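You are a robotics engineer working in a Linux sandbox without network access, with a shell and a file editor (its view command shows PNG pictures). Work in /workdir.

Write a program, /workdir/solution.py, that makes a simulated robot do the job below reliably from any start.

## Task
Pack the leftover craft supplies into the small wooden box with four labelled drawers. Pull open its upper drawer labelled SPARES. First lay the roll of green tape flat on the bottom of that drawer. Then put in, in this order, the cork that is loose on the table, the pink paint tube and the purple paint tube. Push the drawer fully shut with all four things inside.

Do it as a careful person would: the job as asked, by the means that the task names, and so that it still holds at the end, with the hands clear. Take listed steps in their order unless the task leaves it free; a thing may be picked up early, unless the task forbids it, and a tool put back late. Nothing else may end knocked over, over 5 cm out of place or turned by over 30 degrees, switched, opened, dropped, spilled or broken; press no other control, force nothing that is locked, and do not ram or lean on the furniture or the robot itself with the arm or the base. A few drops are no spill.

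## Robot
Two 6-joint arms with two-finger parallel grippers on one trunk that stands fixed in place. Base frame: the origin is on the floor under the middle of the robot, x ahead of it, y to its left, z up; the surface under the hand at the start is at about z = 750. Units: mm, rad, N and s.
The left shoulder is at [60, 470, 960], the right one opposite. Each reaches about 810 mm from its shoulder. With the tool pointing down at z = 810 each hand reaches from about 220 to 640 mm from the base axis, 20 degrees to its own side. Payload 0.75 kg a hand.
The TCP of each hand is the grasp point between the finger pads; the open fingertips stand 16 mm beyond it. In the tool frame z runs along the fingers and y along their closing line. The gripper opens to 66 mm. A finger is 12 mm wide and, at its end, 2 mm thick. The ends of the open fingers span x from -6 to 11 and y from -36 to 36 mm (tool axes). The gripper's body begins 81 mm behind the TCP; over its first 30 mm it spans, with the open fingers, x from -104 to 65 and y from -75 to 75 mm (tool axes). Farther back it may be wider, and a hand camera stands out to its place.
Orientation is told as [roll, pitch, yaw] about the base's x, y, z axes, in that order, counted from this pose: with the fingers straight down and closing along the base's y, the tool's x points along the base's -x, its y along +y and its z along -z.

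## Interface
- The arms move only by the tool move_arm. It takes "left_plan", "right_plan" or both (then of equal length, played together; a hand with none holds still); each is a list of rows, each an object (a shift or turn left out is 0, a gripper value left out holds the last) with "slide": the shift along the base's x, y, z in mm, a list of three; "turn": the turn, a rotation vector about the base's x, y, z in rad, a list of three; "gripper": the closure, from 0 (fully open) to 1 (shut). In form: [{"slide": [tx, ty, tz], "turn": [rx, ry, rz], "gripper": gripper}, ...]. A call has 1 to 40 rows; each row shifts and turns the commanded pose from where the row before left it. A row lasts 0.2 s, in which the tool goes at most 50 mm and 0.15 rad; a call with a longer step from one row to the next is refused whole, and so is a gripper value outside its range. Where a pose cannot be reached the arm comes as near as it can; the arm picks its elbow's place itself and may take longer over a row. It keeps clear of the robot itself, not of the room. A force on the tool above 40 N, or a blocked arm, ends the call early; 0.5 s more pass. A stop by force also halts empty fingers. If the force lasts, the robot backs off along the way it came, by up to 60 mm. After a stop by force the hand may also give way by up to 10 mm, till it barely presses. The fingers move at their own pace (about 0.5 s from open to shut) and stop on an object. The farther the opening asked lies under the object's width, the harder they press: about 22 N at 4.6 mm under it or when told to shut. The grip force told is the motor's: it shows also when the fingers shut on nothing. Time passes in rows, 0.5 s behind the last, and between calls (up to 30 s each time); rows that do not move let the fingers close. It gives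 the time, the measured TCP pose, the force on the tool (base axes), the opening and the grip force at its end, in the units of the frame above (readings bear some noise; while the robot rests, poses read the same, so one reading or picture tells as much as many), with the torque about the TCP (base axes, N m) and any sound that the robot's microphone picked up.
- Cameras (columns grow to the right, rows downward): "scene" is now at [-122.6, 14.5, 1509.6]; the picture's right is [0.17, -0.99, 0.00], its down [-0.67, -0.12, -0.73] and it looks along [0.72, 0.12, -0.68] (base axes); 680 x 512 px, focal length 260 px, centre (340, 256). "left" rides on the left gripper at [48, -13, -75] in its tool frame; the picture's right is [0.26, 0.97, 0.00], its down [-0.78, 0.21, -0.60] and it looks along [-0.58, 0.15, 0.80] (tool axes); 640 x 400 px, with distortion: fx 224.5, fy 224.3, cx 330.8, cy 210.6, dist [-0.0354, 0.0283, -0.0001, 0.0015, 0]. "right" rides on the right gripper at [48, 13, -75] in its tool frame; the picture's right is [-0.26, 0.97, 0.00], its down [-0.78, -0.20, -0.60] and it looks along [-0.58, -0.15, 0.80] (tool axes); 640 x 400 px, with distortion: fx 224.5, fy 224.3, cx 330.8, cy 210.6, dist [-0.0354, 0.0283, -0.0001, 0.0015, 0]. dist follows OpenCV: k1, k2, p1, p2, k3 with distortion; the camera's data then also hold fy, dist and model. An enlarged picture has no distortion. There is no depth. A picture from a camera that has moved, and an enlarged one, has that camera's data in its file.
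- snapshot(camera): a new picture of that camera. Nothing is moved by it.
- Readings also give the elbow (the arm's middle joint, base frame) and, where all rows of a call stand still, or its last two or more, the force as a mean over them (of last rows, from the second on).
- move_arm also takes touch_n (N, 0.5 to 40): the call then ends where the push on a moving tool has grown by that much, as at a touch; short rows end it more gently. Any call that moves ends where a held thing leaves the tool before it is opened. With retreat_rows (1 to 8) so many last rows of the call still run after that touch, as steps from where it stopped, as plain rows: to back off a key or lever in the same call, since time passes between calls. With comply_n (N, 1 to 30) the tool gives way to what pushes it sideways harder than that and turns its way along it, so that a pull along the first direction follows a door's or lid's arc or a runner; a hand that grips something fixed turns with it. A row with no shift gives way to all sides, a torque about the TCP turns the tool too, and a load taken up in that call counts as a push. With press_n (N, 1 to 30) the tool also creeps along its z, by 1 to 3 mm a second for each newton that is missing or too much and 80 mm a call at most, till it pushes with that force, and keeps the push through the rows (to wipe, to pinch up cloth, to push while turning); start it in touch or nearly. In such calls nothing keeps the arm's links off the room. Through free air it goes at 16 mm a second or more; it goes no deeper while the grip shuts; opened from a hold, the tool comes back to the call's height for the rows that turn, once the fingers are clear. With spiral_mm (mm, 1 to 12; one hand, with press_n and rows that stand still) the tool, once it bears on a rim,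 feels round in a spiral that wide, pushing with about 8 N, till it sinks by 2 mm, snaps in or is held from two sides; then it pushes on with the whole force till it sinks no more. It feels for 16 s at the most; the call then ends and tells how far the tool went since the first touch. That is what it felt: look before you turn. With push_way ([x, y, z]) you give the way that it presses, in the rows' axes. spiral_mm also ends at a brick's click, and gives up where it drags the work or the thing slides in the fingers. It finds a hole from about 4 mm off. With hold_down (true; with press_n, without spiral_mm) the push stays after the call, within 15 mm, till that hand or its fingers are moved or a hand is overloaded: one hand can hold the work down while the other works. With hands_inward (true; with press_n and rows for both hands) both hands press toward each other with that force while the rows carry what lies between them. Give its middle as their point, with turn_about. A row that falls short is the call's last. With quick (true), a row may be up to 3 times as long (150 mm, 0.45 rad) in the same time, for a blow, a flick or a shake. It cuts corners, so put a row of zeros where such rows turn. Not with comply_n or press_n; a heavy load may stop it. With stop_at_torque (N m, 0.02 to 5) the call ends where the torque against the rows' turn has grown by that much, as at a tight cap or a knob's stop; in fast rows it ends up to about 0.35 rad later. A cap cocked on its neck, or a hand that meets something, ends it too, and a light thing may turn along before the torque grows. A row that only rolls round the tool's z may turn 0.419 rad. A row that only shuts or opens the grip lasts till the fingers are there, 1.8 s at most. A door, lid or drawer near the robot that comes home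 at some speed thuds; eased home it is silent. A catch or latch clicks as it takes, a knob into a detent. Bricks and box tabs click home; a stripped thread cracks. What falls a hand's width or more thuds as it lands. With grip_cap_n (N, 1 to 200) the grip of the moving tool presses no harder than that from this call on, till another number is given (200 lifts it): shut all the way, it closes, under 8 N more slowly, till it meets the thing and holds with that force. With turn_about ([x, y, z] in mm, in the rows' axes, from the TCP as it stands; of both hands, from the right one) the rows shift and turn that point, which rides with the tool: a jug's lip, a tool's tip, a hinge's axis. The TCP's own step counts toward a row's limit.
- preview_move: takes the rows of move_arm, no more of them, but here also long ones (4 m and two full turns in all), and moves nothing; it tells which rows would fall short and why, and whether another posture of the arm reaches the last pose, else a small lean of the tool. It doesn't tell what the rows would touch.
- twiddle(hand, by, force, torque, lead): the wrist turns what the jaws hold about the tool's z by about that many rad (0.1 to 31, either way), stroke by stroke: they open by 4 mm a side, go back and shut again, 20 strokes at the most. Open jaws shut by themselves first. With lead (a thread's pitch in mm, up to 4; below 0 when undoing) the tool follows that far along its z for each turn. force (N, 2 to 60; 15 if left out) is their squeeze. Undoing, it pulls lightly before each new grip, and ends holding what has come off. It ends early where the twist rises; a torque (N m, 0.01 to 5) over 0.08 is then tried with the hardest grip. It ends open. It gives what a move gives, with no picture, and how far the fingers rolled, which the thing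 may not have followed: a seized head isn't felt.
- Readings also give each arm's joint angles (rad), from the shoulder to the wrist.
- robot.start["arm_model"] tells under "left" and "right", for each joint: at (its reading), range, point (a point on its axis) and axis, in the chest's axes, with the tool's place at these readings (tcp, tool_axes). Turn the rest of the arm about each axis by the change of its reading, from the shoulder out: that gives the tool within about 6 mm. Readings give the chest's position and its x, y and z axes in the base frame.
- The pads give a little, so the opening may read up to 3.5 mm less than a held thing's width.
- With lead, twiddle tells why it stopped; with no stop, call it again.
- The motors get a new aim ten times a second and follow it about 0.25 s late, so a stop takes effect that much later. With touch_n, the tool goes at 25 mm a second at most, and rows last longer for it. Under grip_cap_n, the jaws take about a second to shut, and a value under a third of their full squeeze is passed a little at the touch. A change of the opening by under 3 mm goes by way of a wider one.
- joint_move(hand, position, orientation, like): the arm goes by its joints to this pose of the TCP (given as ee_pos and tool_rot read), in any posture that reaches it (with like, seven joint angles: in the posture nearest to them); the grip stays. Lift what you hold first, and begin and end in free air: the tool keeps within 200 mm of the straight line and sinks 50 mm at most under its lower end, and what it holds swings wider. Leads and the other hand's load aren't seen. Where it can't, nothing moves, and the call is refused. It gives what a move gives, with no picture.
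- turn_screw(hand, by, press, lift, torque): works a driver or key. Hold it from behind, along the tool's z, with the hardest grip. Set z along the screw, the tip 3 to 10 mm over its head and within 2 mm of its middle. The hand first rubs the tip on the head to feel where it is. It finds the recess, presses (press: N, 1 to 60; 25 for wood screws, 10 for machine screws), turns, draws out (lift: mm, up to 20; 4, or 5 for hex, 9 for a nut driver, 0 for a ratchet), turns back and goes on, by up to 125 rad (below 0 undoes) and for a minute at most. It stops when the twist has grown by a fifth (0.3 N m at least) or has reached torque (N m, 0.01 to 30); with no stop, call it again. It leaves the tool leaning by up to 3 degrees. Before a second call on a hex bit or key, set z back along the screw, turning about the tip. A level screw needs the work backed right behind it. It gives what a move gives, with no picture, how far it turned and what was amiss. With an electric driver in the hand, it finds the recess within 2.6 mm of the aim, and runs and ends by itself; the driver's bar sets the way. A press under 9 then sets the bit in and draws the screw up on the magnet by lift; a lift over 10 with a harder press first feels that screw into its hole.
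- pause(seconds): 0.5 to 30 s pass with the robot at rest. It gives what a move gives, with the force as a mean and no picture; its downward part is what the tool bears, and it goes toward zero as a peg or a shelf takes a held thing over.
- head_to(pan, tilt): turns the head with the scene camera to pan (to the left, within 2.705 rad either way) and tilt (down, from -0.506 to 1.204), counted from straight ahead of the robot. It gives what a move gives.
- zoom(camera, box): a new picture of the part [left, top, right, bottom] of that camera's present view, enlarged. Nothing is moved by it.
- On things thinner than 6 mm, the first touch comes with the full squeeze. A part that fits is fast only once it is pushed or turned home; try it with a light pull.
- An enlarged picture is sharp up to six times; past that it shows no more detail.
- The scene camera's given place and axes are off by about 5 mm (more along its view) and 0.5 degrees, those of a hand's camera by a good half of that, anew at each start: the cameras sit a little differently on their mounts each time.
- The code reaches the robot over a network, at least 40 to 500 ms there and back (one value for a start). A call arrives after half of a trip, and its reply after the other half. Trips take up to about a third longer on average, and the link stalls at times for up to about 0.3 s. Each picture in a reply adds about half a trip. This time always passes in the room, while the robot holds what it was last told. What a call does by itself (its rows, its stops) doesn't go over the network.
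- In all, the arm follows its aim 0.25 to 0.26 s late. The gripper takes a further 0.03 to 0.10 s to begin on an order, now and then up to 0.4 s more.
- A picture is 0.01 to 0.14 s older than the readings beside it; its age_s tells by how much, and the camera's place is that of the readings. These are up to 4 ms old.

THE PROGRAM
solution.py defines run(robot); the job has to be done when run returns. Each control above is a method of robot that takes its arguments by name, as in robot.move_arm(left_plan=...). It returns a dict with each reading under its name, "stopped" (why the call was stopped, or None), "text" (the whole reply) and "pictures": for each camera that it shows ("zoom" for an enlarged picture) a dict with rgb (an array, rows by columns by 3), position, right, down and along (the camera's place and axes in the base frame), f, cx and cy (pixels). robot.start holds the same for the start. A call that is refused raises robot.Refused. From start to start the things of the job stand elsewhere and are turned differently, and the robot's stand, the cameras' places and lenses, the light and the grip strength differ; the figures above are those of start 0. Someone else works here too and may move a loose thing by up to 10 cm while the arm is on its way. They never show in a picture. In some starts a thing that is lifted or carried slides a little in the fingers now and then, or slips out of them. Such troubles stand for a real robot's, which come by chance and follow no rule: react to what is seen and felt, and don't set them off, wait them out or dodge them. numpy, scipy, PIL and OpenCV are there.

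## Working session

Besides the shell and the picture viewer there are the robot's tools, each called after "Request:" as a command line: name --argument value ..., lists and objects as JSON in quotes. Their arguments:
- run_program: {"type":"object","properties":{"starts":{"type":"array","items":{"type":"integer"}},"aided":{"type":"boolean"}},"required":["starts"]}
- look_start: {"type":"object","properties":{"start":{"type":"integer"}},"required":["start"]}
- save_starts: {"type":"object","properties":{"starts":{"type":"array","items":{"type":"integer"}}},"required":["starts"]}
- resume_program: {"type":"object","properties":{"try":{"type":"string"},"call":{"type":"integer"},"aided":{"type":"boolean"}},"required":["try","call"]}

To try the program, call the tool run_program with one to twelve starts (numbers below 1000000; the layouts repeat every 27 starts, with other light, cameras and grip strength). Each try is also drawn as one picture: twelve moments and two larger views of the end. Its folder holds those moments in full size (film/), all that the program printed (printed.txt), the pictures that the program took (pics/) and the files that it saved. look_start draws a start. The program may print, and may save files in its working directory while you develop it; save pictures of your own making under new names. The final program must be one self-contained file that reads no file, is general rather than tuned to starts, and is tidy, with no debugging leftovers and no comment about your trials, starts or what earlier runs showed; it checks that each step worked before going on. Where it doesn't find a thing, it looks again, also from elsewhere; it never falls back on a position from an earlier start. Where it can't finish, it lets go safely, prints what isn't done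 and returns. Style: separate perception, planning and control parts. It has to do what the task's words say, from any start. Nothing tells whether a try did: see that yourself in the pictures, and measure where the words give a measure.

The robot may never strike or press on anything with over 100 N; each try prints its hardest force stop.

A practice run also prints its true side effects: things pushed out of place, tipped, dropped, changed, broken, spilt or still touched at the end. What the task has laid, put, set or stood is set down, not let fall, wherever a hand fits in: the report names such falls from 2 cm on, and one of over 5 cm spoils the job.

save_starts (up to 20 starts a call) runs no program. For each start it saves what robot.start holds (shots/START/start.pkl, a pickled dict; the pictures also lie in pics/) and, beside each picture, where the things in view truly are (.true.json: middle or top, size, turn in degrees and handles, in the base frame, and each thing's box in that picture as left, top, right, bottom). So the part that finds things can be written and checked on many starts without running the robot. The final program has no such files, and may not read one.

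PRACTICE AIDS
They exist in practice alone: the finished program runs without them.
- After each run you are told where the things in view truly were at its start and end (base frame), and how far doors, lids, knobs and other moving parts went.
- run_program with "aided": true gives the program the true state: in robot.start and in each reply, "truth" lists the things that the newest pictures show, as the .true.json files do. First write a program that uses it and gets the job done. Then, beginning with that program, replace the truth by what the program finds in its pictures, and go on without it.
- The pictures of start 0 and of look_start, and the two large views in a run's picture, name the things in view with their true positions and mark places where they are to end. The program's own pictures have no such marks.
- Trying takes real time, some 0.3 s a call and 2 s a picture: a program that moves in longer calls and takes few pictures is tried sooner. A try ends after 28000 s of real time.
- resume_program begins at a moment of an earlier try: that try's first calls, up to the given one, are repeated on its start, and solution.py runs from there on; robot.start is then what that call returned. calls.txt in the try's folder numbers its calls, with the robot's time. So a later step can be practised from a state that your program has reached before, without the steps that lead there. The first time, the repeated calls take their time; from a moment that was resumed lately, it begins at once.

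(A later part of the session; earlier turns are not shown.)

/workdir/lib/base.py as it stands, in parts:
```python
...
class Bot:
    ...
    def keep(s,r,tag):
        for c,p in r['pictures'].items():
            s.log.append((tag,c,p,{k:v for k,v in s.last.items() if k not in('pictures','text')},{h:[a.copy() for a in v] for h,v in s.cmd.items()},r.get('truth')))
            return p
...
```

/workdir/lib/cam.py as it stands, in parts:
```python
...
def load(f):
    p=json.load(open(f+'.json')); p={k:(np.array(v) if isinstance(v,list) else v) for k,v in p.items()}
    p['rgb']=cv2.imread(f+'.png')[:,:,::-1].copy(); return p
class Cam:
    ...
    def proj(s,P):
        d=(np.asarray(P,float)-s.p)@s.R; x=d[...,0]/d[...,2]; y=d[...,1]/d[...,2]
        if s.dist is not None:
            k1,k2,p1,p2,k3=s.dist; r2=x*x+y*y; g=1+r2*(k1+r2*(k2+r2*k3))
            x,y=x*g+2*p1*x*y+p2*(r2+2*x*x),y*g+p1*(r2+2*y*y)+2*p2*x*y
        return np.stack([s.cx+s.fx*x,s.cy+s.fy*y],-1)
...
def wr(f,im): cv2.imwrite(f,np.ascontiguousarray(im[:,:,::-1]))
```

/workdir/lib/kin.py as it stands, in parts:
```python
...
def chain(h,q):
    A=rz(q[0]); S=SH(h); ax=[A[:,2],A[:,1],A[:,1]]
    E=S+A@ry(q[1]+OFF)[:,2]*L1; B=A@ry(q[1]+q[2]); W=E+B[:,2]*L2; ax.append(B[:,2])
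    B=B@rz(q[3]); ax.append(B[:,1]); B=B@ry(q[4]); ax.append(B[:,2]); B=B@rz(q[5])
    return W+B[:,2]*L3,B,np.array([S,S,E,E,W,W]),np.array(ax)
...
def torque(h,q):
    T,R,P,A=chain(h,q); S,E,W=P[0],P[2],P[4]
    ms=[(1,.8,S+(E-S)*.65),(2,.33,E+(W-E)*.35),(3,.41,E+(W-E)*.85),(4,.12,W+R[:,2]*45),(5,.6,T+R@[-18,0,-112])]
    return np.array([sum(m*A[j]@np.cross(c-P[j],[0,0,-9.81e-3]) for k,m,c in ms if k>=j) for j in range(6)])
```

```bash
cd /workdir; head -75 runs/008_start3/printed.txt
```

```text
l  d [ 32.9 306.2 -15.9] err [-0.3 -1.   1.8] [ 0.   0.8 -0.2] q [ -1.9   9.1 -13.4  -2.8  18.1   1.9] side [ 1.  -1.   1.  -0.2 -1.   1. ] F [12.7, -2.8, 8.5] el 1.87 
r  d [  30.8 -312.3  -15.4] err [0.4 0.6 2.9] [-0.1  0.7  0.3] q [  1.7  10.3 -18.1   0.5  20.   -3.3] side [-1. -1.  1. -0. -1. -1.] F [10.5, 2.0, 8.1] el 1.87 
l far d [  50.4 -200.5 -181.3] err [-3.7  6.2  0.3] [0.2 0.9 0.1] q [ 10.4 -13.2  14.9 -11.   12.1  14.1] side [-1.  1. -1.  1. -1.  1.] F [-10.3, 8.8, 0.0] el 2.02 
l go d [ -1.1 -11.7  -4.5] err [-1.   0.3 -0.6] [ 0.1  0.1 -0.1] q [-1.2 -0.2  2.1  0.   1.  -0.2] side [-1.  1. -1.  1. -1. -1.] F [-6.0, 7.4, 2.7] el 2.02 
l go d [ 13.1   7.6 -34. ] err [-0.4 -0.3  1.5] [-0.1 -0.  -0.2] q [-1.1 -4.  -0.3 -0.8  3.1  2.5] side [ 1.   1.   1.  -0.6 -1.   1. ] F [1.8, -3.6, 7.0] el 2.04 
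l   fix d [ 0.4  0.3 -1.5] err [ 0.1 -0.6 -0.4] [-0.1 -0.  -0.2] q [-0.8  1.5 -0.5 -0.9 -2.2  2.9] side [ 1.   1.   1.  -0.4 -1.   0.6] F [1.2, -2.3, 6.8] el 2.04 
l go d [-7.5 -3.8 44.2] err [-0.4  1.8 -4.4] [ 0.   0.5 -0.2] q [ 6.6  6.7  7.  -9.8 -6.8 15.6] side [-1.  -1.  -1.   0.6  1.  -1. ] F [0.3, 1.7, -10.1] el 2.00 
l   fix d [ 0.4 -1.8  4.4] err [-0.2  0.2 -1.1] [-0.   0.1  0.4] q [ 0.   1.3  2.4 -0.2 -3.1 -7.7] side [-1. -1. -1.  1.  1. -1.] F [0.0, 2.1, -11.0] el 2.00 
l go d [  6.2   2.8 -40.3] err [ 1.2 -1.   3.8] [-0.2 -0.3 -0.2] q [ 0.6 -6.5 -5.5 -1.7  5.6  6. ] side [ 1.   1.   1.   0.4 -1.   1. ] F [2.5, -3.7, 6.8] el 2.04 
l   fix d [-1.2  1.  -3.8] err [ 0.7 -0.3  0.5] [-0.1 -0.   0.2] q [ 0.5  0.4 -2.5  0.4  0.9 -2.7] side [ 0.7  1.   1.   0.7 -1.  -0. ] F [1.0, -0.9, 5.8] el 2.04 
l go d [-5.9 -0.8 35.9] err [-1.2  0.5 -2.8] [0.3 0.2 0.3] q [-2.4  4.4  4.   3.4 -2.1 -8.7] side [-1. -1. -1.  1.  1. -1.] F [0.0, 1.5, -10.8] el 2.01 
l   fix d [ 1.2 -0.5  2.8] err [-0.4 -0.2 -0.5] [0.3 0.2 0.3] q [-2.4  3.4 -3.7  3.3  6.6 -8.6] side [ 0.2 -1.  -1.   0.4  1.   0.4] F [-1.2, 1.1, -10.0] el 2.00 
l go d [ -6.1  -7.6 -35.6] err [ 0.7 -1.   3.6] [-0.3 -0.4 -0.1] q [-1.7 -8.4 -1.6  2.5  1.  -2.1] side [-1.  1.  1.  1. -1. -1.] F [2.5, -1.5, 6.4] el 2.05 
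l   fix d [-0.7  1.  -3.6] err [ 0.6 -0.8  0.7] [-0.3 -0.4 -0.2] q [-1.2 -2.9  2.6  2.  -8.7  0.6] side [-0.2  1.   1.   0.6 -1.  -0.6] F [1.4, -0.6, 6.6] el 2.06 
l   fix d [-0.6  0.8 -0.7] err [-0.8  0.3 -0.6] [-0.1  0.2  0. ] q [ 1.1  0.   2.  -5.9 -0.   4.4] side [ 0.5  1.   0.3  0.2  0.4 -0.7] F [-3.9, 3.6, 1.8] el 2.06 
l go d [12.3 13.3 33.7] err [-1.3  0.7 -2.8] [0.1 0.6 0. ] q [ 2.4  5.5  2.5 -8.3  1.1  6.6] side [ 1.  -1.  -1.  -0.9  1.   1. ] F [0.9, -1.6, -9.2] el 2.01 
l   fix d [ 1.3 -0.7  2.8] err [-0.3  1.  -0.7] [ 0.1  0.3 -0.1] q [ 2.9  1.1  0.7 -3.8  2.7  6.3] side [-0.2 -1.  -1.   0.4  0.8 -0.1] F [3.4, -1.8, -7.3] el 2.01 
l   fix d [ 0.3 -1.   0.7] err [ 0.1  0.8 -0.2] [ 0.   0.2 -0.1] q [ 3.   0.5 -0.1 -3.4  2.2  6.2] side [-1.  -1.  -1.   1.   0.4 -1. ] F [-0.9, 1.3, -8.2] el 2.01 
l far d [  84.2 -246.5   83.2] err [ -1.3  -0.2 -12.2] [0.6 0.4 0.5] q [ -3.9   8.3  22.3   7.  -18.  -14.1] side [-1.   1.  -1.   0.8  1.   1. ] F [-15.6, 22.1, -6.4] el 0.89 
l go d [-2.2  2.8 16.9] err [ 0.2 -2.4 -3.2] [0.3 0.2 0.2] q [ -2.9  16.1 -19.9   2.6  10.2  -7. ] side [-0.2 -1.  -1.  -0.2  1.   1. ] F [-1.3, 2.4, -9.9] el 0.87 
l   fix d [-0.2  2.4  3.2] err [-0.  -2.4  1.2] [-0.1  0.  -0.1] q [ -2.    8.3 -18.3  -1.4   8.3  -0.7] side [ 1.  -1.   1.  -0.6 -0.7  1. ] F [20.3, -27.7, 4.5] el 0.87 
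l   fix d [ 0.   2.4 -1.2] err [-0.8 -1.3  0.6] [-0.1  0.  -0.1] q [-1.9  1.1 -3.6 -1.4  0.8 -0.9] side [ 1.  -1.   1.  -0.4 -1.   1. ] F [19.9, -26.9, 5.2] el 0.89 
l   fix d [ 0.8  1.3 -0.6] err [-0.4 -0.7 -0.1] [-0.1  0.  -0.1] q [-0.7 -0.2  1.  -1.9 -2.6  0.5] side [ 1.  -1.   1.  -0.2 -1.   1. ] F [20.0, -26.6, 5.4] el 0.89 
l go d [  9.   -8.4 -45.5] err [-1.9  1.5 -2.1] [ 0.2  0.  -0.1] q [-1.6 -7.7 20.3  2.6 -9.1  0. ] side [ 1.   1.   1.   0.2 -1.   1. ] F [3.0, -5.2, 6.9] el 0.94 
l   fix d [ 1.9 -1.5  2.1] err [-0.7  1.9 -4.1] [0.5 0.  0. ] q [-0.6 -1.3 14.3  5.8 -5.3 -1.6] side [ 1.   1.  -1.  -0.3  0.5  1. ] F [-15.6, 19.8, -2.8] el 0.93 
l   fix d [ 0.7 -1.9  4.1] err [ 0.7 -0.1  0.2] [ 0.1 -0.2  0. ] q [-0.4  1.1 -2.1  4.2 -0.5 -1.2] side [ 1.  1. -1. -1.  1.  1.] F [-18.5, 22.9, -4.6] el 0.92 
l go d [-5.3  5.8 41.7] err [ 1.4 -0.   1.7] [-0.3 -0.1  0.1] q [ 2.5  0.4 -4.9 -2.5 -0.3  0. ] side [ 1. -1. -1. -1.  1.  1.] F [-2.8, 0.8, -9.3] el 0.85 
l   fix d [-1.4  0.  -1.7] err [0.1 0.8 2.6] [-0.1  0.1 -0.1] q [ 2.2 -2.3 -4.6 -4.5  7.   4.2] side [-0.3 -1.   0.2 -0.6  1.   1. ] F [2.3, -3.0, -5.2] el 0.85 
l   fix d [-0.1 -0.8 -2.6] err [ 0.2 -0.3  1.9] [-0.2 -0.2 -0.2] q [ 0.4 -2.2 -0.9 -1.5 -1.6  4. ] side [-1.   0.5  1.   0.2 -0.2  0.3] F [0.7, 0.3, 4.0] el 0.85 
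l   fix d [-0.2  0.3 -1.9] err [ 0.2 -0.4 -1.5] [-0.2 -0.2 -0.2] q [  0.3  -2.2  10.5  -1.4 -12.9   3.7] side [-1.   1.   1.   0.4  0.1 -0.4] F [4.0, -5.9, 8.0] el 0.87 
l go d [  5.8   7.  -42.9] err [ 0.6 -2.   0.8] [-0.5 -0.6 -0.3] q [ -1.5  -2.1   5.    1.  -16.5   2.9] side [ 1.   1.   1.  -0.4 -1.   1. ] F [2.9, -4.6, 7.1] el 1.00 
l   fix d [-0.6  2.  -0.8] err [-0.6  0.2 -3.1] [ 0.3  0.2 -0.1] q [-0.7  4.2  1.   0.1  1.1  1.4] side [ 1.   1.  -0.3 -0.6  1.   0.5] F [-16.6, 22.4, -3.6] el 1.00 
l   fix d [ 0.6 -0.2  3.1] err [-0.   0.3 -0.8] [0.1 0.2 0.3] q [ 0.2  2.  -1.9  0.2  3.2 -5.1] side [ 1.  -1.  -0.5 -0.6  0.8  0.3] F [-0.9, 2.0, -9.5] el 1.00 
l go d [ 1.5 -7.8 44.9] err [ 0.3 -0.1  0.6] [-0.3 -0.2  0.3] q [-0.2 -4.2  7.1  1.9 -8.5 -6.1] side [-1.   1.  -1.  -0.4  1.   0.4] F [-17.7, 23.6, -8.5] el 0.81 
l go d [ -4.9   1.2 -43.2] err [ 1.4 -0.7  2.9] [-0.3 -0.2  0.2] q [ 0.6 -0.2 -7.4  1.8  1.  -3.6] side [-1.  -0.4  1.  -0.  -1.  -0.1] F [15.5, -20.2, 3.6] el 0.96 
l   fix d [-1.4  0.7 -2.9] err [ 1.  -0.6  1.8] [-0.1 -0.3  0. ] q [ 0.   0.4 -5.4  2.3  0.4 -0.8] side [-1.  -0.3  1.  -0.3 -1.   0.5] F [13.5, -18.1, 3.0] el 0.96 
l   fix d [-1.   0.6 -1.8] err [ 0.7 -0.5  1.7] [-0.1 -0.2  0. ] q [-0.3  0.1 -4.7  2.4  1.1 -1.1] side [-1.  -0.6  1.  -0.7 -1.   0.6] F [7.5, -9.8, -0.9] el 0.97 
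l   fix d [-0.7  0.5 -1.7] err [ 0.5 -0.4  1.8] [-0.1 -0.2  0. ] q [-0.5 -0.9 -3.2  2.5  0.6 -1.3] side [-0.9 -0.7  1.  -1.  -1.   0.8] F [6.5, -10.1, -2.3] el 0.97 
l go d [-4.9  3.2 42.3] err [-0.9  1.  -0.2] [ 0.1  0.1 -0. ] q [-0.1 -3.6  6.2 -0.3  0.8  0.3] side [-1.  -1.  -1.  -1.   1.   0.9] F [-2.4, 3.6, -9.6] el 0.89 
l   fix d [ 0.9 -1.   0.2] err [-0.7 -0.7 -0.2] [-0.1  0.2 -0. ] q [-0.6  1.9 -3.1 -3.4  2.4 -0.6] side [-1.   1.  -1.  -1.   0.9  0.8] F [-10.6, 14.3, -2.5] el 0.88 
l far d [  1.7 -31.5  -2. ] err [ 0.8  1.9 -3.8] [ 0.8 -0.3  0.2] q [-1.4  0.3 10.1 14.5 -2.5 -4.9] side [-1.  1. -1.  1.  1. -1.] F [-19.2, 27.3, -8.1] el 0.70 
l go d [7.1 5.  5.8] err [-0.4 -0.4  2.2] [-0.1 -0.2  0.5] q [ -2.8  -2.6  -1.3   6.3   0.5 -11.3] side [ 1. -1. -1. -1.  1.  1.] F [13.9, -20.0, 1.6] el 0.69 
l   fix d [ 0.4  0.4 -2.2] err [-0.  -0.   2.2] [-0.2 -0.1 -0.1] q [ 0.  -3.3 -0.3 -0.4 -0.1  1.2] side [ 1.   0.8 -0.7 -1.   0.9  1. ] F [-4.8, 4.9, 0.8] el 0.69 
l   fix d [ 0.   0.  -2.2] err [ 0.2 -0.6 -1. ] [-0.1 -0.1 -0.1] q [-0.4 -0.1  4.3  0.3 -6.8  0.4] side [ 1.   1.  -0.6 -0.9  0.9  0.8] F [4.5, -5.8, 7.0] el 0.69 
l go d [ -3.6  -0.6 -45.8] err [-0.3  0.8 -2.2] [0.2 0.1 0. ] q [ 0.4 -0.1  6.5 -0.2 -2.9  0.3] side [-1.  -0.2  1.  -0.  -1.  -1. ] F [14.6, -18.7, 4.1] el 0.87 
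l   fix d [ 0.3 -0.8  2.2] err [-0.4  0.7 -0.9] [ 0.1  0.1 -0. ] q [ 0.3 -2.2  6.6 -0.8 -2.8  0.7] side [-1.  -0.1 -0.6 -0.  -0.5 -1. ] F [-10.5, 12.6, -7.8] el 0.87 
l   fix d [ 0.4 -0.7  0.9] err [-0.1  0.5 -0.5] [-0.  0. -0.] q [ 0.8 -2.3  6.  -1.7 -4.   1.5] side [-1.   1.  -1.   0.1 -0.1 -1. ] F [-7.8, 11.0, 0.8] el 0.87 
l go d [-10.   -9.4  47.6] err [ 0.8  0.3 -1.9] [0.2 0.1 0. ] q [ 1.2  5.9 -5.8  0.5  4.2  1.4] side [-1.  1. -1.  1.  1. -1.] F [-18.1, 28.3, -7.5] el 0.68 
l   fix d [-0.8 -0.3  1.9] err [-0.1 -1.1  1.9] [-0.1 -0.   0.1] q [ -1.3   5.7 -16.4   0.9   9.4  -2.3] side [-1.  -1.   0.5  0.9  0.3 -1. ] F [12.5, -16.4, 0.7] el 0.67 
l   fix d [ 0.1  1.1 -1.9] err [-0.3 -0.9  2.9] [-0.2 -0.1  0.1] q [ -1.5   1.6 -11.5   1.4   6.4  -2.3] side [-0.3 -1.   1.   0.8 -1.  -0.6] F [15.9, -22.3, 1.5] el 0.67 
l   fix d [ 0.3  0.9 -2.9] err [-0.5 -0.5  2.4] [-0.2 -0.1  0.1] q [-1.4 -1.9 -3.4  1.4  1.8 -2.4] side [ 0.4 -1.   1.   0.5 -1.  -0.2] F [21.6, -32.0, 7.3] el 0.68 
l go d [  1.8  -3.5 -47.2] err [-0.5  1.1 -1.1] [-0.1  0.   0.2] q [  0.3  -7.4  17.9   0.6 -11.5  -4. ] side [ 0.1  1.   1.   1.  -1.  -1. ] F [3.1, -4.8, 6.9] el 0.82 
l   fix d [ 0.5 -1.1  1.1] err [-0.5  0.8 -2.6] [0.4 0.3 0.3] q [-0.5  3.1  0.6  2.3  4.2 -5.7] side [-0.1  1.  -1.   0.9  0.9 -0.3] F [-18.5, 26.1, -5.9] el 0.80 
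l   fix d [ 0.5 -0.8  2.6] err [-0.2 -0.2  3.4] [-0.3 -0.1 -0.2] q [ 0.5 -5.7  0.9 -3.1 -0.7  4.4] side [ 0.2 -1.  -1.   0.5  0.2  0.6] F [11.3, -17.9, -1.5] el 0.80 
l   fix d [ 0.2  0.2 -3.4] err [0.3 0.2 2.5] [-0.1 -0.2 -0.2] q [ 0.5 -4.5  1.4  0.5 -1.1  3.9] side [-0.   1.  -1.   1.   0.3 -0.1] F [-2.8, 4.8, 3.5] el 0.81 
l go d [ 0.8 11.2 44. ] err [ 1.1 -0.2 -2.3] [-0.1  0.2 -0.1] q [ 3.   4.5 -0.8 -6.5 -3.4  5.6] side [ 1.  -1.  -1.  -0.6  1.   1. ] F [-1.0, 0.8, -9.7] el 0.73 
l   fix d [-1.1  0.2  2.3] err [ 0.9  0.7 -0.6] [ 0.2  0.1 -0.1] q [ 1.9  4.5 -7.6 -0.8  7.3  4.4] side [-0.5 -1.  -0.8  0.5  1.   0.1] F [-0.6, 1.9, -9.6] el 0.73 
l   fix d [-0.9 -0.7  0.6] err [ 0.2 -0.6  1.9] [-0.1 -0.2 -0.1] q [-1.   0.1 -5.3  2.1  1.1  0.4] side [-1.  -1.   1.   0.6 -0.2 -0.7] F [22.2, -29.6, 7.4] el 0.73 
l   fix d [-0.2  0.6 -1.9] err [ 0.1 -0.8  0.7] [-0.1 -0.2 -0.1] q [-1.3  0.1 -1.3  2.3 -2.9 -0.2] side [-0.5 -1.   1.   0.3 -0.4 -0.7] F [22.9, -30.7, 7.4] el 0.73 
l go d [ 10.2  -0.1 -48.1] err [-1.8 -0.2 -1.4] [0.2 0.1 0.1] q [-3.3  0.1  3.1  3.   1.6 -6.2] side [ 1.   1.   1.  -0.9 -1.   1. ] F [4.0, -5.8, 5.9] el 0.83 
l   fix d [1.8 0.2 1.4] err [-0.1  0.6 -3. ] [0.2 0.3 0.1] q [ 0.9  4.1  0.3 -1.8  1.8 -1.5] side [ 1.   0.9  0.2 -1.  -1.   1. ] F [0.4, -0.8, 5.1] el 0.83 
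l   fix d [ 0.1 -0.6  3. ] err [ 0.  -0.4 -0.7] [-0.3 -0.  -0.3] q [  1.3  -2.5   8.2  -6.  -10.7   6.3] side [ 0.6 -1.   0.1 -0.7 -1.   1. ] F [4.4, -7.1, -5.8] el 0.84 
l go d [-2.8  0.8 43. ] err [ 0.2  1.1 -1.2] [ 0.3  0.  -0.2] q [ 1.3 -1.   4.7 -0.4  0.2  5.7] side [-1.   1.  -1.   0.2  1.   0.1] F [-19.2, 27.7, -8.0] el 0.70 
l   fix d [-0.2 -1.1  1.2] err [ 0.1  0.3 -1.7] [ 0.3  0.  -0.2] q [ 0.3  2.7 -0.4  0.1  1.7  4.7] side [-1.   1.  -1.   0.3  1.  -0.8] F [-19.4, 27.8, -8.1] el 0.70 
l   fix d [-0.1 -0.3  1.7] err [0.3 0.4 1.4] [ 0.1 -0.2  0.3] q [-1.  -0.3 -4.   5.6  4.3 -5.5] side [-1.  -0.8 -0.9  0.3  0.7 -1. ] F [17.4, -23.1, 2.5] el 0.69 
l   fix d [-0.3 -0.4 -1.4] err [ 0.3  0.1 -0.3] [-0.1 -0.2  0.1] q [-0.7 -3.4  8.3  3.8 -7.9 -3. ] side [-0.5 -0.6  0.1 -0.6 -0.  -0.1] F [22.7, -29.2, 6.4] el 0.71 
l  d [-144.6  466.2  101.4] err [ 1.5 -0.8 11.6] [-0.8 -0.7 -0.3] q [  7.2  -1.7 -37.3 -11.3  23.5  11.2] side [ 1. -1.  1.  1.  1.  1.] F [12.4, -1.8, 5.8] el 1.85 
r far d [  51.1  201.4 -184. ] err [-4.9 -6.2  0.3] [-0.3  0.8 -0.1] q [ -7.  -15.7  18.1   7.7  11.7  -8.6] side [ 1.  1. -1. -1. -1. -1.] F [-9.1, -8.2, -0.4] el 2.03 
r go d [-1.9  2.3  3.5] err [0.7 0.3 0.4] [0.2 0.1 0.1] q [-3.2  0.4 -1.9  6.4 -0.5 -8.3] side [ 1.  -1.   0.5 -1.  -1.   1. ] F [12.2, 9.2, -1.9] el 2.03 
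r go d [ -1.3  -2.  -47.8] err [-2.4 -0.1  1.1] [0.1 0.  0.2] q [ 2.8 -8.4  7.5  3.4 -0.8 -2.8] side [ 1.  1.  1. -1. -1.  1.] F [1.5, 2.5, 6.2] el 2.11 
r   fix d [ 2.4  0.1 -1.1] err [-1.3 -1.6 -1.3] [-0.2  0.2  0.2] q [-1.6 -0.5  5.5  1.7 -0.1 -5.7] side [-0.4  1.  -0.9 -1.  -0.9  1. ] F [-8.8, -7.4, 2.7] el 2.11 
r   fix d [1.3 1.6 1.3] err [ 0.2 -0.9 -0.6] [-0.1 -0.1  0.1] q [-1.  -0.3  3.  -3.5 -3.3 -0.3] side [ 0.4  1.  -1.  -1.  -0.9  1. ] F [-9.3, -8.1, 0.7] el 2.10 
r go d [10.4 12.3 49.2] err [ 0.3 -0.1 -2.3] [-0.2  0.2 -0.2] q [-0.2  7.4 -2.2 -1.2  0.9  3.7] side [ 1.  -1.  -1.  -0.5  1.   1. ] F [-1.0, -1.3, -9.0] el 1.97 
r   fix d [-0.3  0.1  2.3] err [ 0.6  0.5 -1.4] [-0.1  0.3 -0.2] q [-1.1  7.3 -5.5  2.9  3.7  0.1] side [ 1.  -1.  -0.5 -0.3  0.9  0.4] F [0.4, -0.1, -8.3] el 1.97 
r   fix d [-0.6 -0.5  1.4] err [0.7 0.9 1.4] [-0.1 -0.2 -0.3] q [ 2.7  0.1 -5.4 -5.4  3.8  9.9] side [ 1.  -1.   0.9 -0.7  0.2  0.4] F [9.5, 7.1, -2.5] el 1.97 
```

```bash
cd /workdir; cat > /tmp/c.py <<'E'
import sys; sys.path.insert(0,'lib')
from kin import *
import pickle
from scipy.optimize import least_squares
np.set_printoptions(precision=2,suppress=True,linewidth=200)
rows=[]
for k,run in enumerate(('008_start3','008_start9')):
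    for e in pickle.load(open(f'runs/{run}/log.pkl','rb')):
        h=e['h']; q=e['qm']; T,R,P,A=chain(h,q); J=np.vstack([np.cross(A,T-P).T,A.T])
        prevq=e['Q'][-2] if len(e['Q'])>1 else e['qs']
        rows.append((k*2+(h=='right'),(e['QC'][-1]-q)*1000,(q-e['qs'])*1000,torque(h,q),np.linalg.inv(J)[:,:3]*1000,J,e['tag'],e['side'],(e['Q'][-1]-prevq)*1000))
def res(x,raw=False):
    o=[]
    for g,lag,mv,tau,Ji,J,tag,side,last in rows:
        l=lag+Ji@x[24+g*3:27+g*3]; s=np.sign(mv)
        ok=(abs(mv)>[4,6,10,8,10,8])&(np.sign(last)==s)
        r=l-(x[:6]+x[6:12]*tau+s*(x[12:18]+x[18:24]*abs(tau)))
        o.append(np.where(ok,r,np.nan) if raw else r*ok/[2,4,6,4,6,4])
    return np.array(o) if raw else np.r_[np.ravel(o),x[:24]/20,x[24:]/5]
o=least_squares(res,np.zeros(36),loss='soft_l1'); print(o.x[:24].reshape(4,6)); print(o.x[24:].reshape(4,3)); r=res(o.x,True); print(np.nanstd(r,0))
G=np.array([a[0] for a in rows]); S=np.sign([a[2] for a in rows]); T=np.array([a[3] for a in rows])
for g in range(4): print(g,np.nanmean((r*S)[G==g],0),np.nanmean(r[G==g],0))
m=~np.isnan(r[:,[1,2,4]]).any(1); print(np.corrcoef(r[m][:,[1,2,4]].T))
E
python3 /tmp/c.py 2>&1 | grep -v Warn
```

```text
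[[  1.77  10.41 -13.69   0.88  -1.27   1.38]
 [  0.    -4.72   3.79  28.82  -5.63 -50.99]
 [  2.37  12.18  11.67   0.45   6.3    1.56]
 [  0.     1.35  -1.46   5.47 -10.29   5.56]]
[[-0.12  4.15  4.24]
 [-0.85 -2.44  5.58]
 [-0.29  3.36  4.56]
 [-1.44 -1.53  4.4 ]]
[3.6  3.62 6.71 5.8  5.56 6.53]
0 [1.14 0.26 0.11 0.93 0.09 1.47] [ 1.8  -0.52  1.06  3.3  -0.17 -2.82]
1 [ 0.16 -1.23  1.19  0.03 -0.3   1.44] [-1.72 -0.12  0.22 -3.87 -0.75  4.32]
2 [ 0.36  1.17 -0.48 -1.07  0.34 -0.52] [ 0.93  0.02  0.32  4.05  0.54 -1.57]
3 [-0.08  0.61  0.44  0.21  0.43 -0.14] [-0.47  0.55 -1.3  -1.7   0.17  0.44]
[[ 1.   -0.79  0.63]
 [-0.79  1.   -0.84]
 [ 0.63 -0.84  1.  ]]
```

```bash
cd /workdir; cat > /tmp/c.py <<'E'
import sys; sys.path.insert(0,'lib')
from cam import *
import pickle
from base import rotm
out=[]
for f,w in (('runs/006_start0/pics/008_left',66),('runs/006_start0/pics/044_right',66),('runs/006_start7/pics/008_left',66),('runs/005_start0/pics/017_left',0)):
    p=load(f); h='left' if 'left' in f else 'right'; s=1 if h=='left' else -1
    p.update(position=[48.2,-12.8*s,-74.8],right=[.2562*s,.9666,0],down=[-.7757,.2054*s,-.5967],along=[-.5768,.153*s,.8024]); c=Cam(p)
    im=cv2.resize((255*(c.rgb[110:260,200:480]/255)**.6).astype(np.uint8),None,fx=3.2,fy=3.2,interpolation=cv2.INTER_CUBIC)
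    for sg in(-1,1):
        for P in([7,w/2,16],[-3,w/2,16],[7,w/2+2,16],[-8,w/2+.5,0],[10,w/2+.5,0],[10,w/2+8,0],[18,w/2+24,-38],[-22,w/2+5,-38]):
            uv=(c.proj(np.array(P)*[1,sg,1])-[200,110]+.5)*3.2; cv2.circle(im,tuple(uv.astype(int)),2,(0,255,0),-1)
    out.append(im)
wr('view/a.png',np.vstack([np.hstack(out[:2]),np.hstack(out[2:])]))
E
python3 /tmp/c.py
```

```text
(no output)
```

View /workdir/view/a.png

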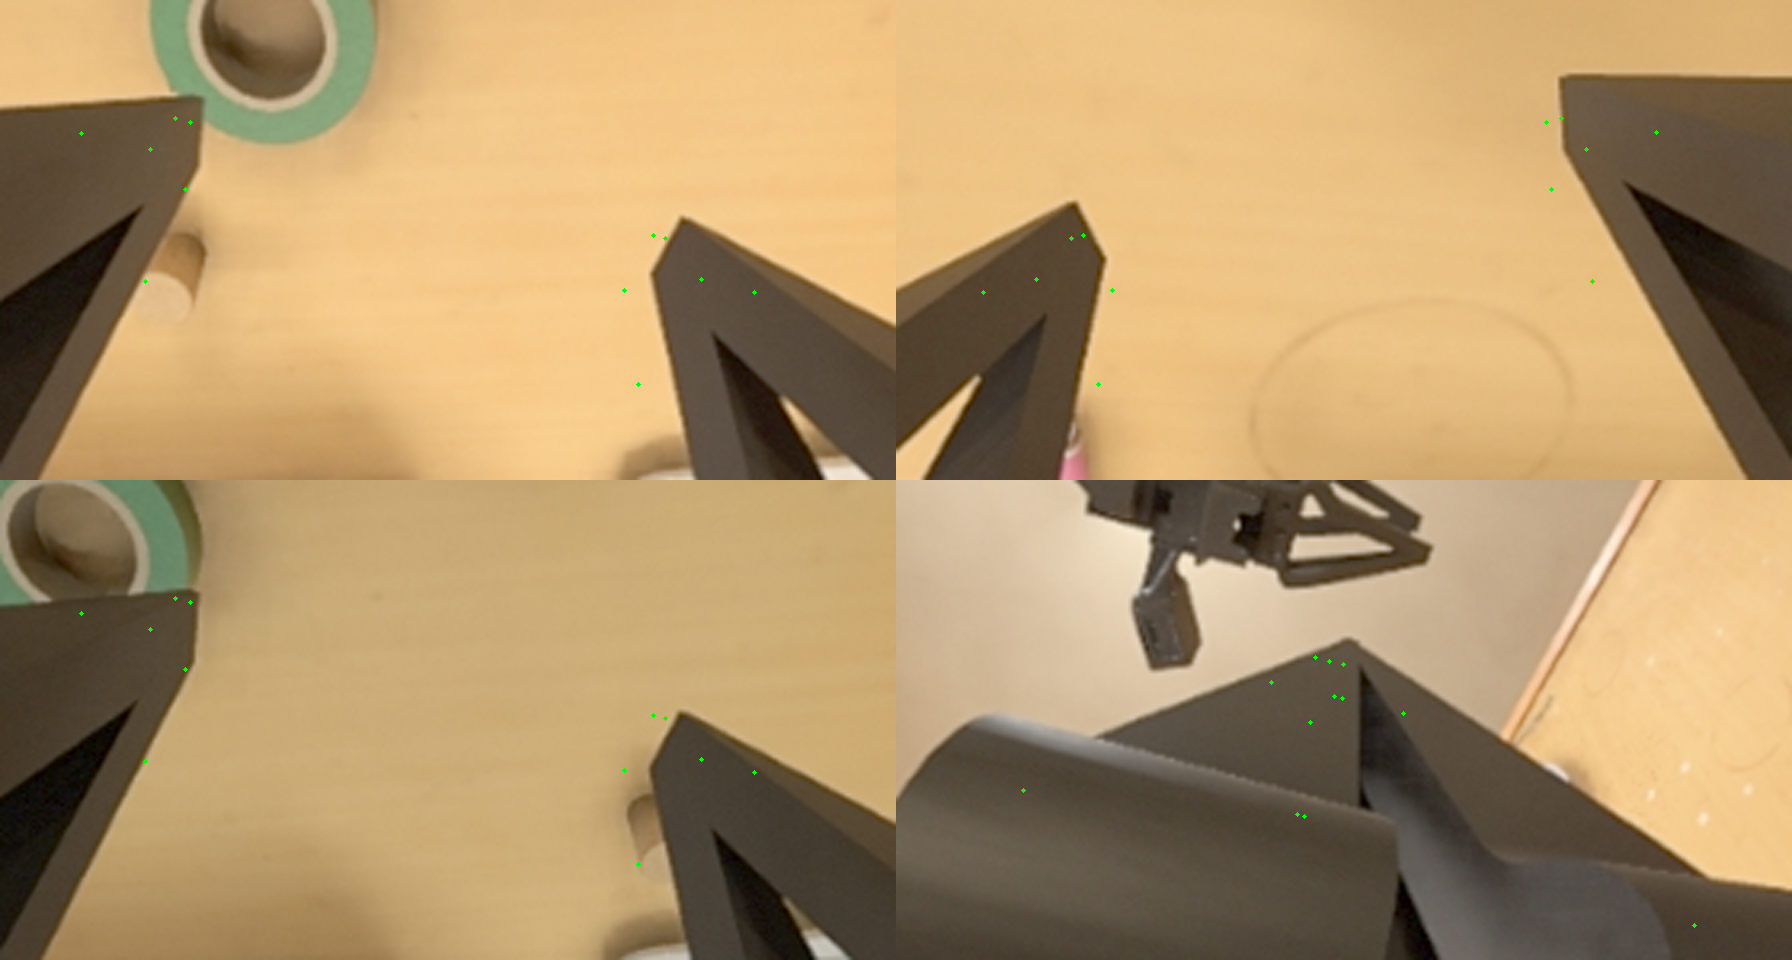

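```bash
cd /workdir; cat > /tmp/c.py <<'E'
import sys; sys.path.insert(0,'lib')
from cam import *
import pickle
from scipy.ndimage import map_coordinates
from scipy.optimize import least_squares
np.set_printoptions(precision=2,suppress=True,linewidth=200)
def mk(p,h):
    s=1 if h=='left' else -1; p=dict(p)
    p.update(position=[48.2,-12.8*s,-74.8],right=[.2562*s,.9666,0],down=[-.7757,.2054*s,-.5967],along=[-.5768,.153*s,.8024]); return Cam(p)
g0=np.array([-2.,8,16,0, -21.,5, 18,24, 2])
def model(g,w=66):
    P=[];D=[];I=[]
    for sg in(-1,1):
        a=np.array([g[0],w/2+g[3],g[2]]); b=np.array([g[1],w/2+g[3],g[2]]); c=np.array([g[4],w/2+g[5],-38]); d=np.array([g[6],w/2+g[7],-38]); e=np.array([g[1],w/2+g[3]+g[8],g[2]])
        for u,v,ts in((a,b,np.linspace(.2,.8,6)),(a,c,np.linspace(.06,.7,12)),(e,d,np.linspace(.08,.65,12))):
            for t in ts: P.append((u+(v-u)*t)*[1,sg,1]); D.append((v-u)*[1,sg,1]/np.linalg.norm(v-u)); I.append(np.array([3,w/2+4,2])*[1,sg,1])
    return np.array(P),np.array(D),np.array(I)
data=[]
for s in range(27):
    st=pickle.load(open(f'shots/{s}/start.pkl','rb'))
    for h in('left','right'): data.append((s,h,mk(st['pictures'][h],h)))
for run in('006_start0','006_start7','006_start13'):
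    for h,n in(('left','008'),('right','044')):
        import glob
        f=sorted(glob.glob(f'runs/{run}/pics/*_{h}.png'))[1][:-4]; data.append((run,h,mk(load(f),h)))
def edges(c,g,x,rad):
    P,D,I=model(g); uv=c.proj(P-x); t=c.proj(P-x+D)-uv; n=np.c_[-t[:,1],t[:,0]]; n/=np.linalg.norm(n,axis=1)[:,None]; n*=np.sign(((uv-c.proj(I-x))*n).sum(1))[:,None]
    G=cv2.GaussianBlur(c.rgb[...,0].astype(np.float32),(0,0),.7); s=np.arange(-rad,rad+.01,.25); q=uv[:,None]+n[:,None]*s[None,:,None]
    f=lambda q: map_coordinates(G,[q[...,1],q[...,0]],order=1); d=f(q+n[:,None]*.75)-f(q-n[:,None]*.75); k=d.argmax(1)
    return uv+n*s[k][:,None],n,d.max(1),uv,G
X=[]
for s,h,c in data:
    _,n,_,_,G=edges(c,g0,np.zeros(3),2); P=model(g0)[0]; r=np.arange(-8,8.1,1); S=np.stack(np.meshgrid(r,r,r),-1).reshape(-1,3); uv=c.proj(P[None]-S[:,None]); G=np.log(G+20)
    f=lambda q: map_coordinates(G,[q[...,1],q[...,0]],order=1); X.append(S[np.clip(f(uv+n*2.5)-f(uv-n*2.5),-.5,.8).sum(1).argmax()])
X=np.c_[np.array(X),np.zeros((len(X),3))]; g=g0.copy()
for rad in(5,3,2):
    M=[edges(c,g,x[:3],rad) for (s,h,c),x in zip(data,X)]
    def r1(g,x,c,m):
        P=(model(g)[0]-x[:3]-c.p)@Rot.from_rotvec(np.radians(x[3:])).as_matrix()+c.p
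        return np.r_[((c.proj(P)-m[0])*m[1]).sum(1)*(m[2]>15)/.5,x[:3]/3,x[3:]/.2]
    def inner(g):
        o=[]
        for k,((s,h,c),m) in enumerate(zip(data,M)):
            r=r1(g,X[k],c,m); w=1/np.sqrt(1+r**2); w[-6:]=1
            J=np.array([r1(g,X[k]+np.eye(6)[i]*.01,c,m)-r for i in range(6)]).T/.01
            Jg=np.array([r1(g+np.eye(9)[i]*.01,X[k],c,m)-r for i in range(9)]).T/.01
            o.append((r*w,J*w[:,None],Jg*w[:,None]))
        return o
    for it in range(4):
        o=inner(g); H=np.eye(9)/9; b=(g0-g)/9
        for r,J,Jg in o:
            Pj=np.eye(len(r))-J@np.linalg.pinv(J); H+=Jg.T@Pj@Jg; b-=Jg.T@Pj@r
        dg=np.linalg.solve(H,b); g+=dg
        for k,(r,J,Jg) in enumerate(o): X[k]-=np.linalg.pinv(J)@(r+Jg@dg)
    print(g,np.sqrt(np.diag(np.linalg.inv(H))),np.mean([np.abs(r[:-6]).mean() for r,_,_ in o])*.5)
print(X[:54:2].mean(0),X[1:54:2].mean(0),X[:54].std(0)); print(X[54:]); print(X[[0,1,14,15,26,27]])
E
time python3 /tmp/c.py
```

```text
[  0.24   9.48  13.25  -0.97 -18.09   4.02  20.15  23.04   2.77] [0.81 0.68 1.41 0.51 1.26 0.64 0.5  1.15 0.29] 0.11435072881454239
[  0.4    9.63  12.89  -1.1  -17.83   3.89  20.1   23.1    2.76] [0.81 0.69 1.42 0.51 1.26 0.64 0.49 1.19 0.32] 0.11110144184058622
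[  0.39   9.61  12.91  -1.08 -17.81   3.88  20.15  22.96   2.79] [0.81 0.69 1.42 0.51 1.26 0.64 0.49 1.19 0.32] 0.11033635290719422
[ 0.    0.56  0.36 -0.02  0.02  0.  ] [-0.2   0.37  0.05 -0.01 -0.02 -0.  ] [2.55 1.98 3.01 0.08 0.1  0.13]
[[-2.2  -1.17  1.18  0.04 -0.15  0.11]
 [-3.92 -1.88  0.44  0.1   0.    0.08]
 [-1.33 -1.27  2.77 -0.04  0.07  0.05]
 [-1.07 -1.83 -3.6   0.08  0.01 -0.23]
 [ 1.36  2.6  -0.   -0.02  0.06 -0.19]
 [ 3.15 -4.1  -4.4   0.04  0.07  0.01]]
[[-2.22 -1.12  1.2   0.06 -0.14  0.14]
 [-3.93 -1.88  0.52  0.1   0.01  0.08]
 [-1.34 -1.19  2.76 -0.01  0.1   0.1 ]
 [-0.95 -1.76 -3.55  0.13 -0.06 -0.26]
 [ 1.34  2.67  0.    0.05  0.07 -0.19]
 [ 3.13 -4.03 -4.27  0.05  0.06  0.05]]
real	0m11.227s
user	0m10.278s
sys	0m0.530s
```

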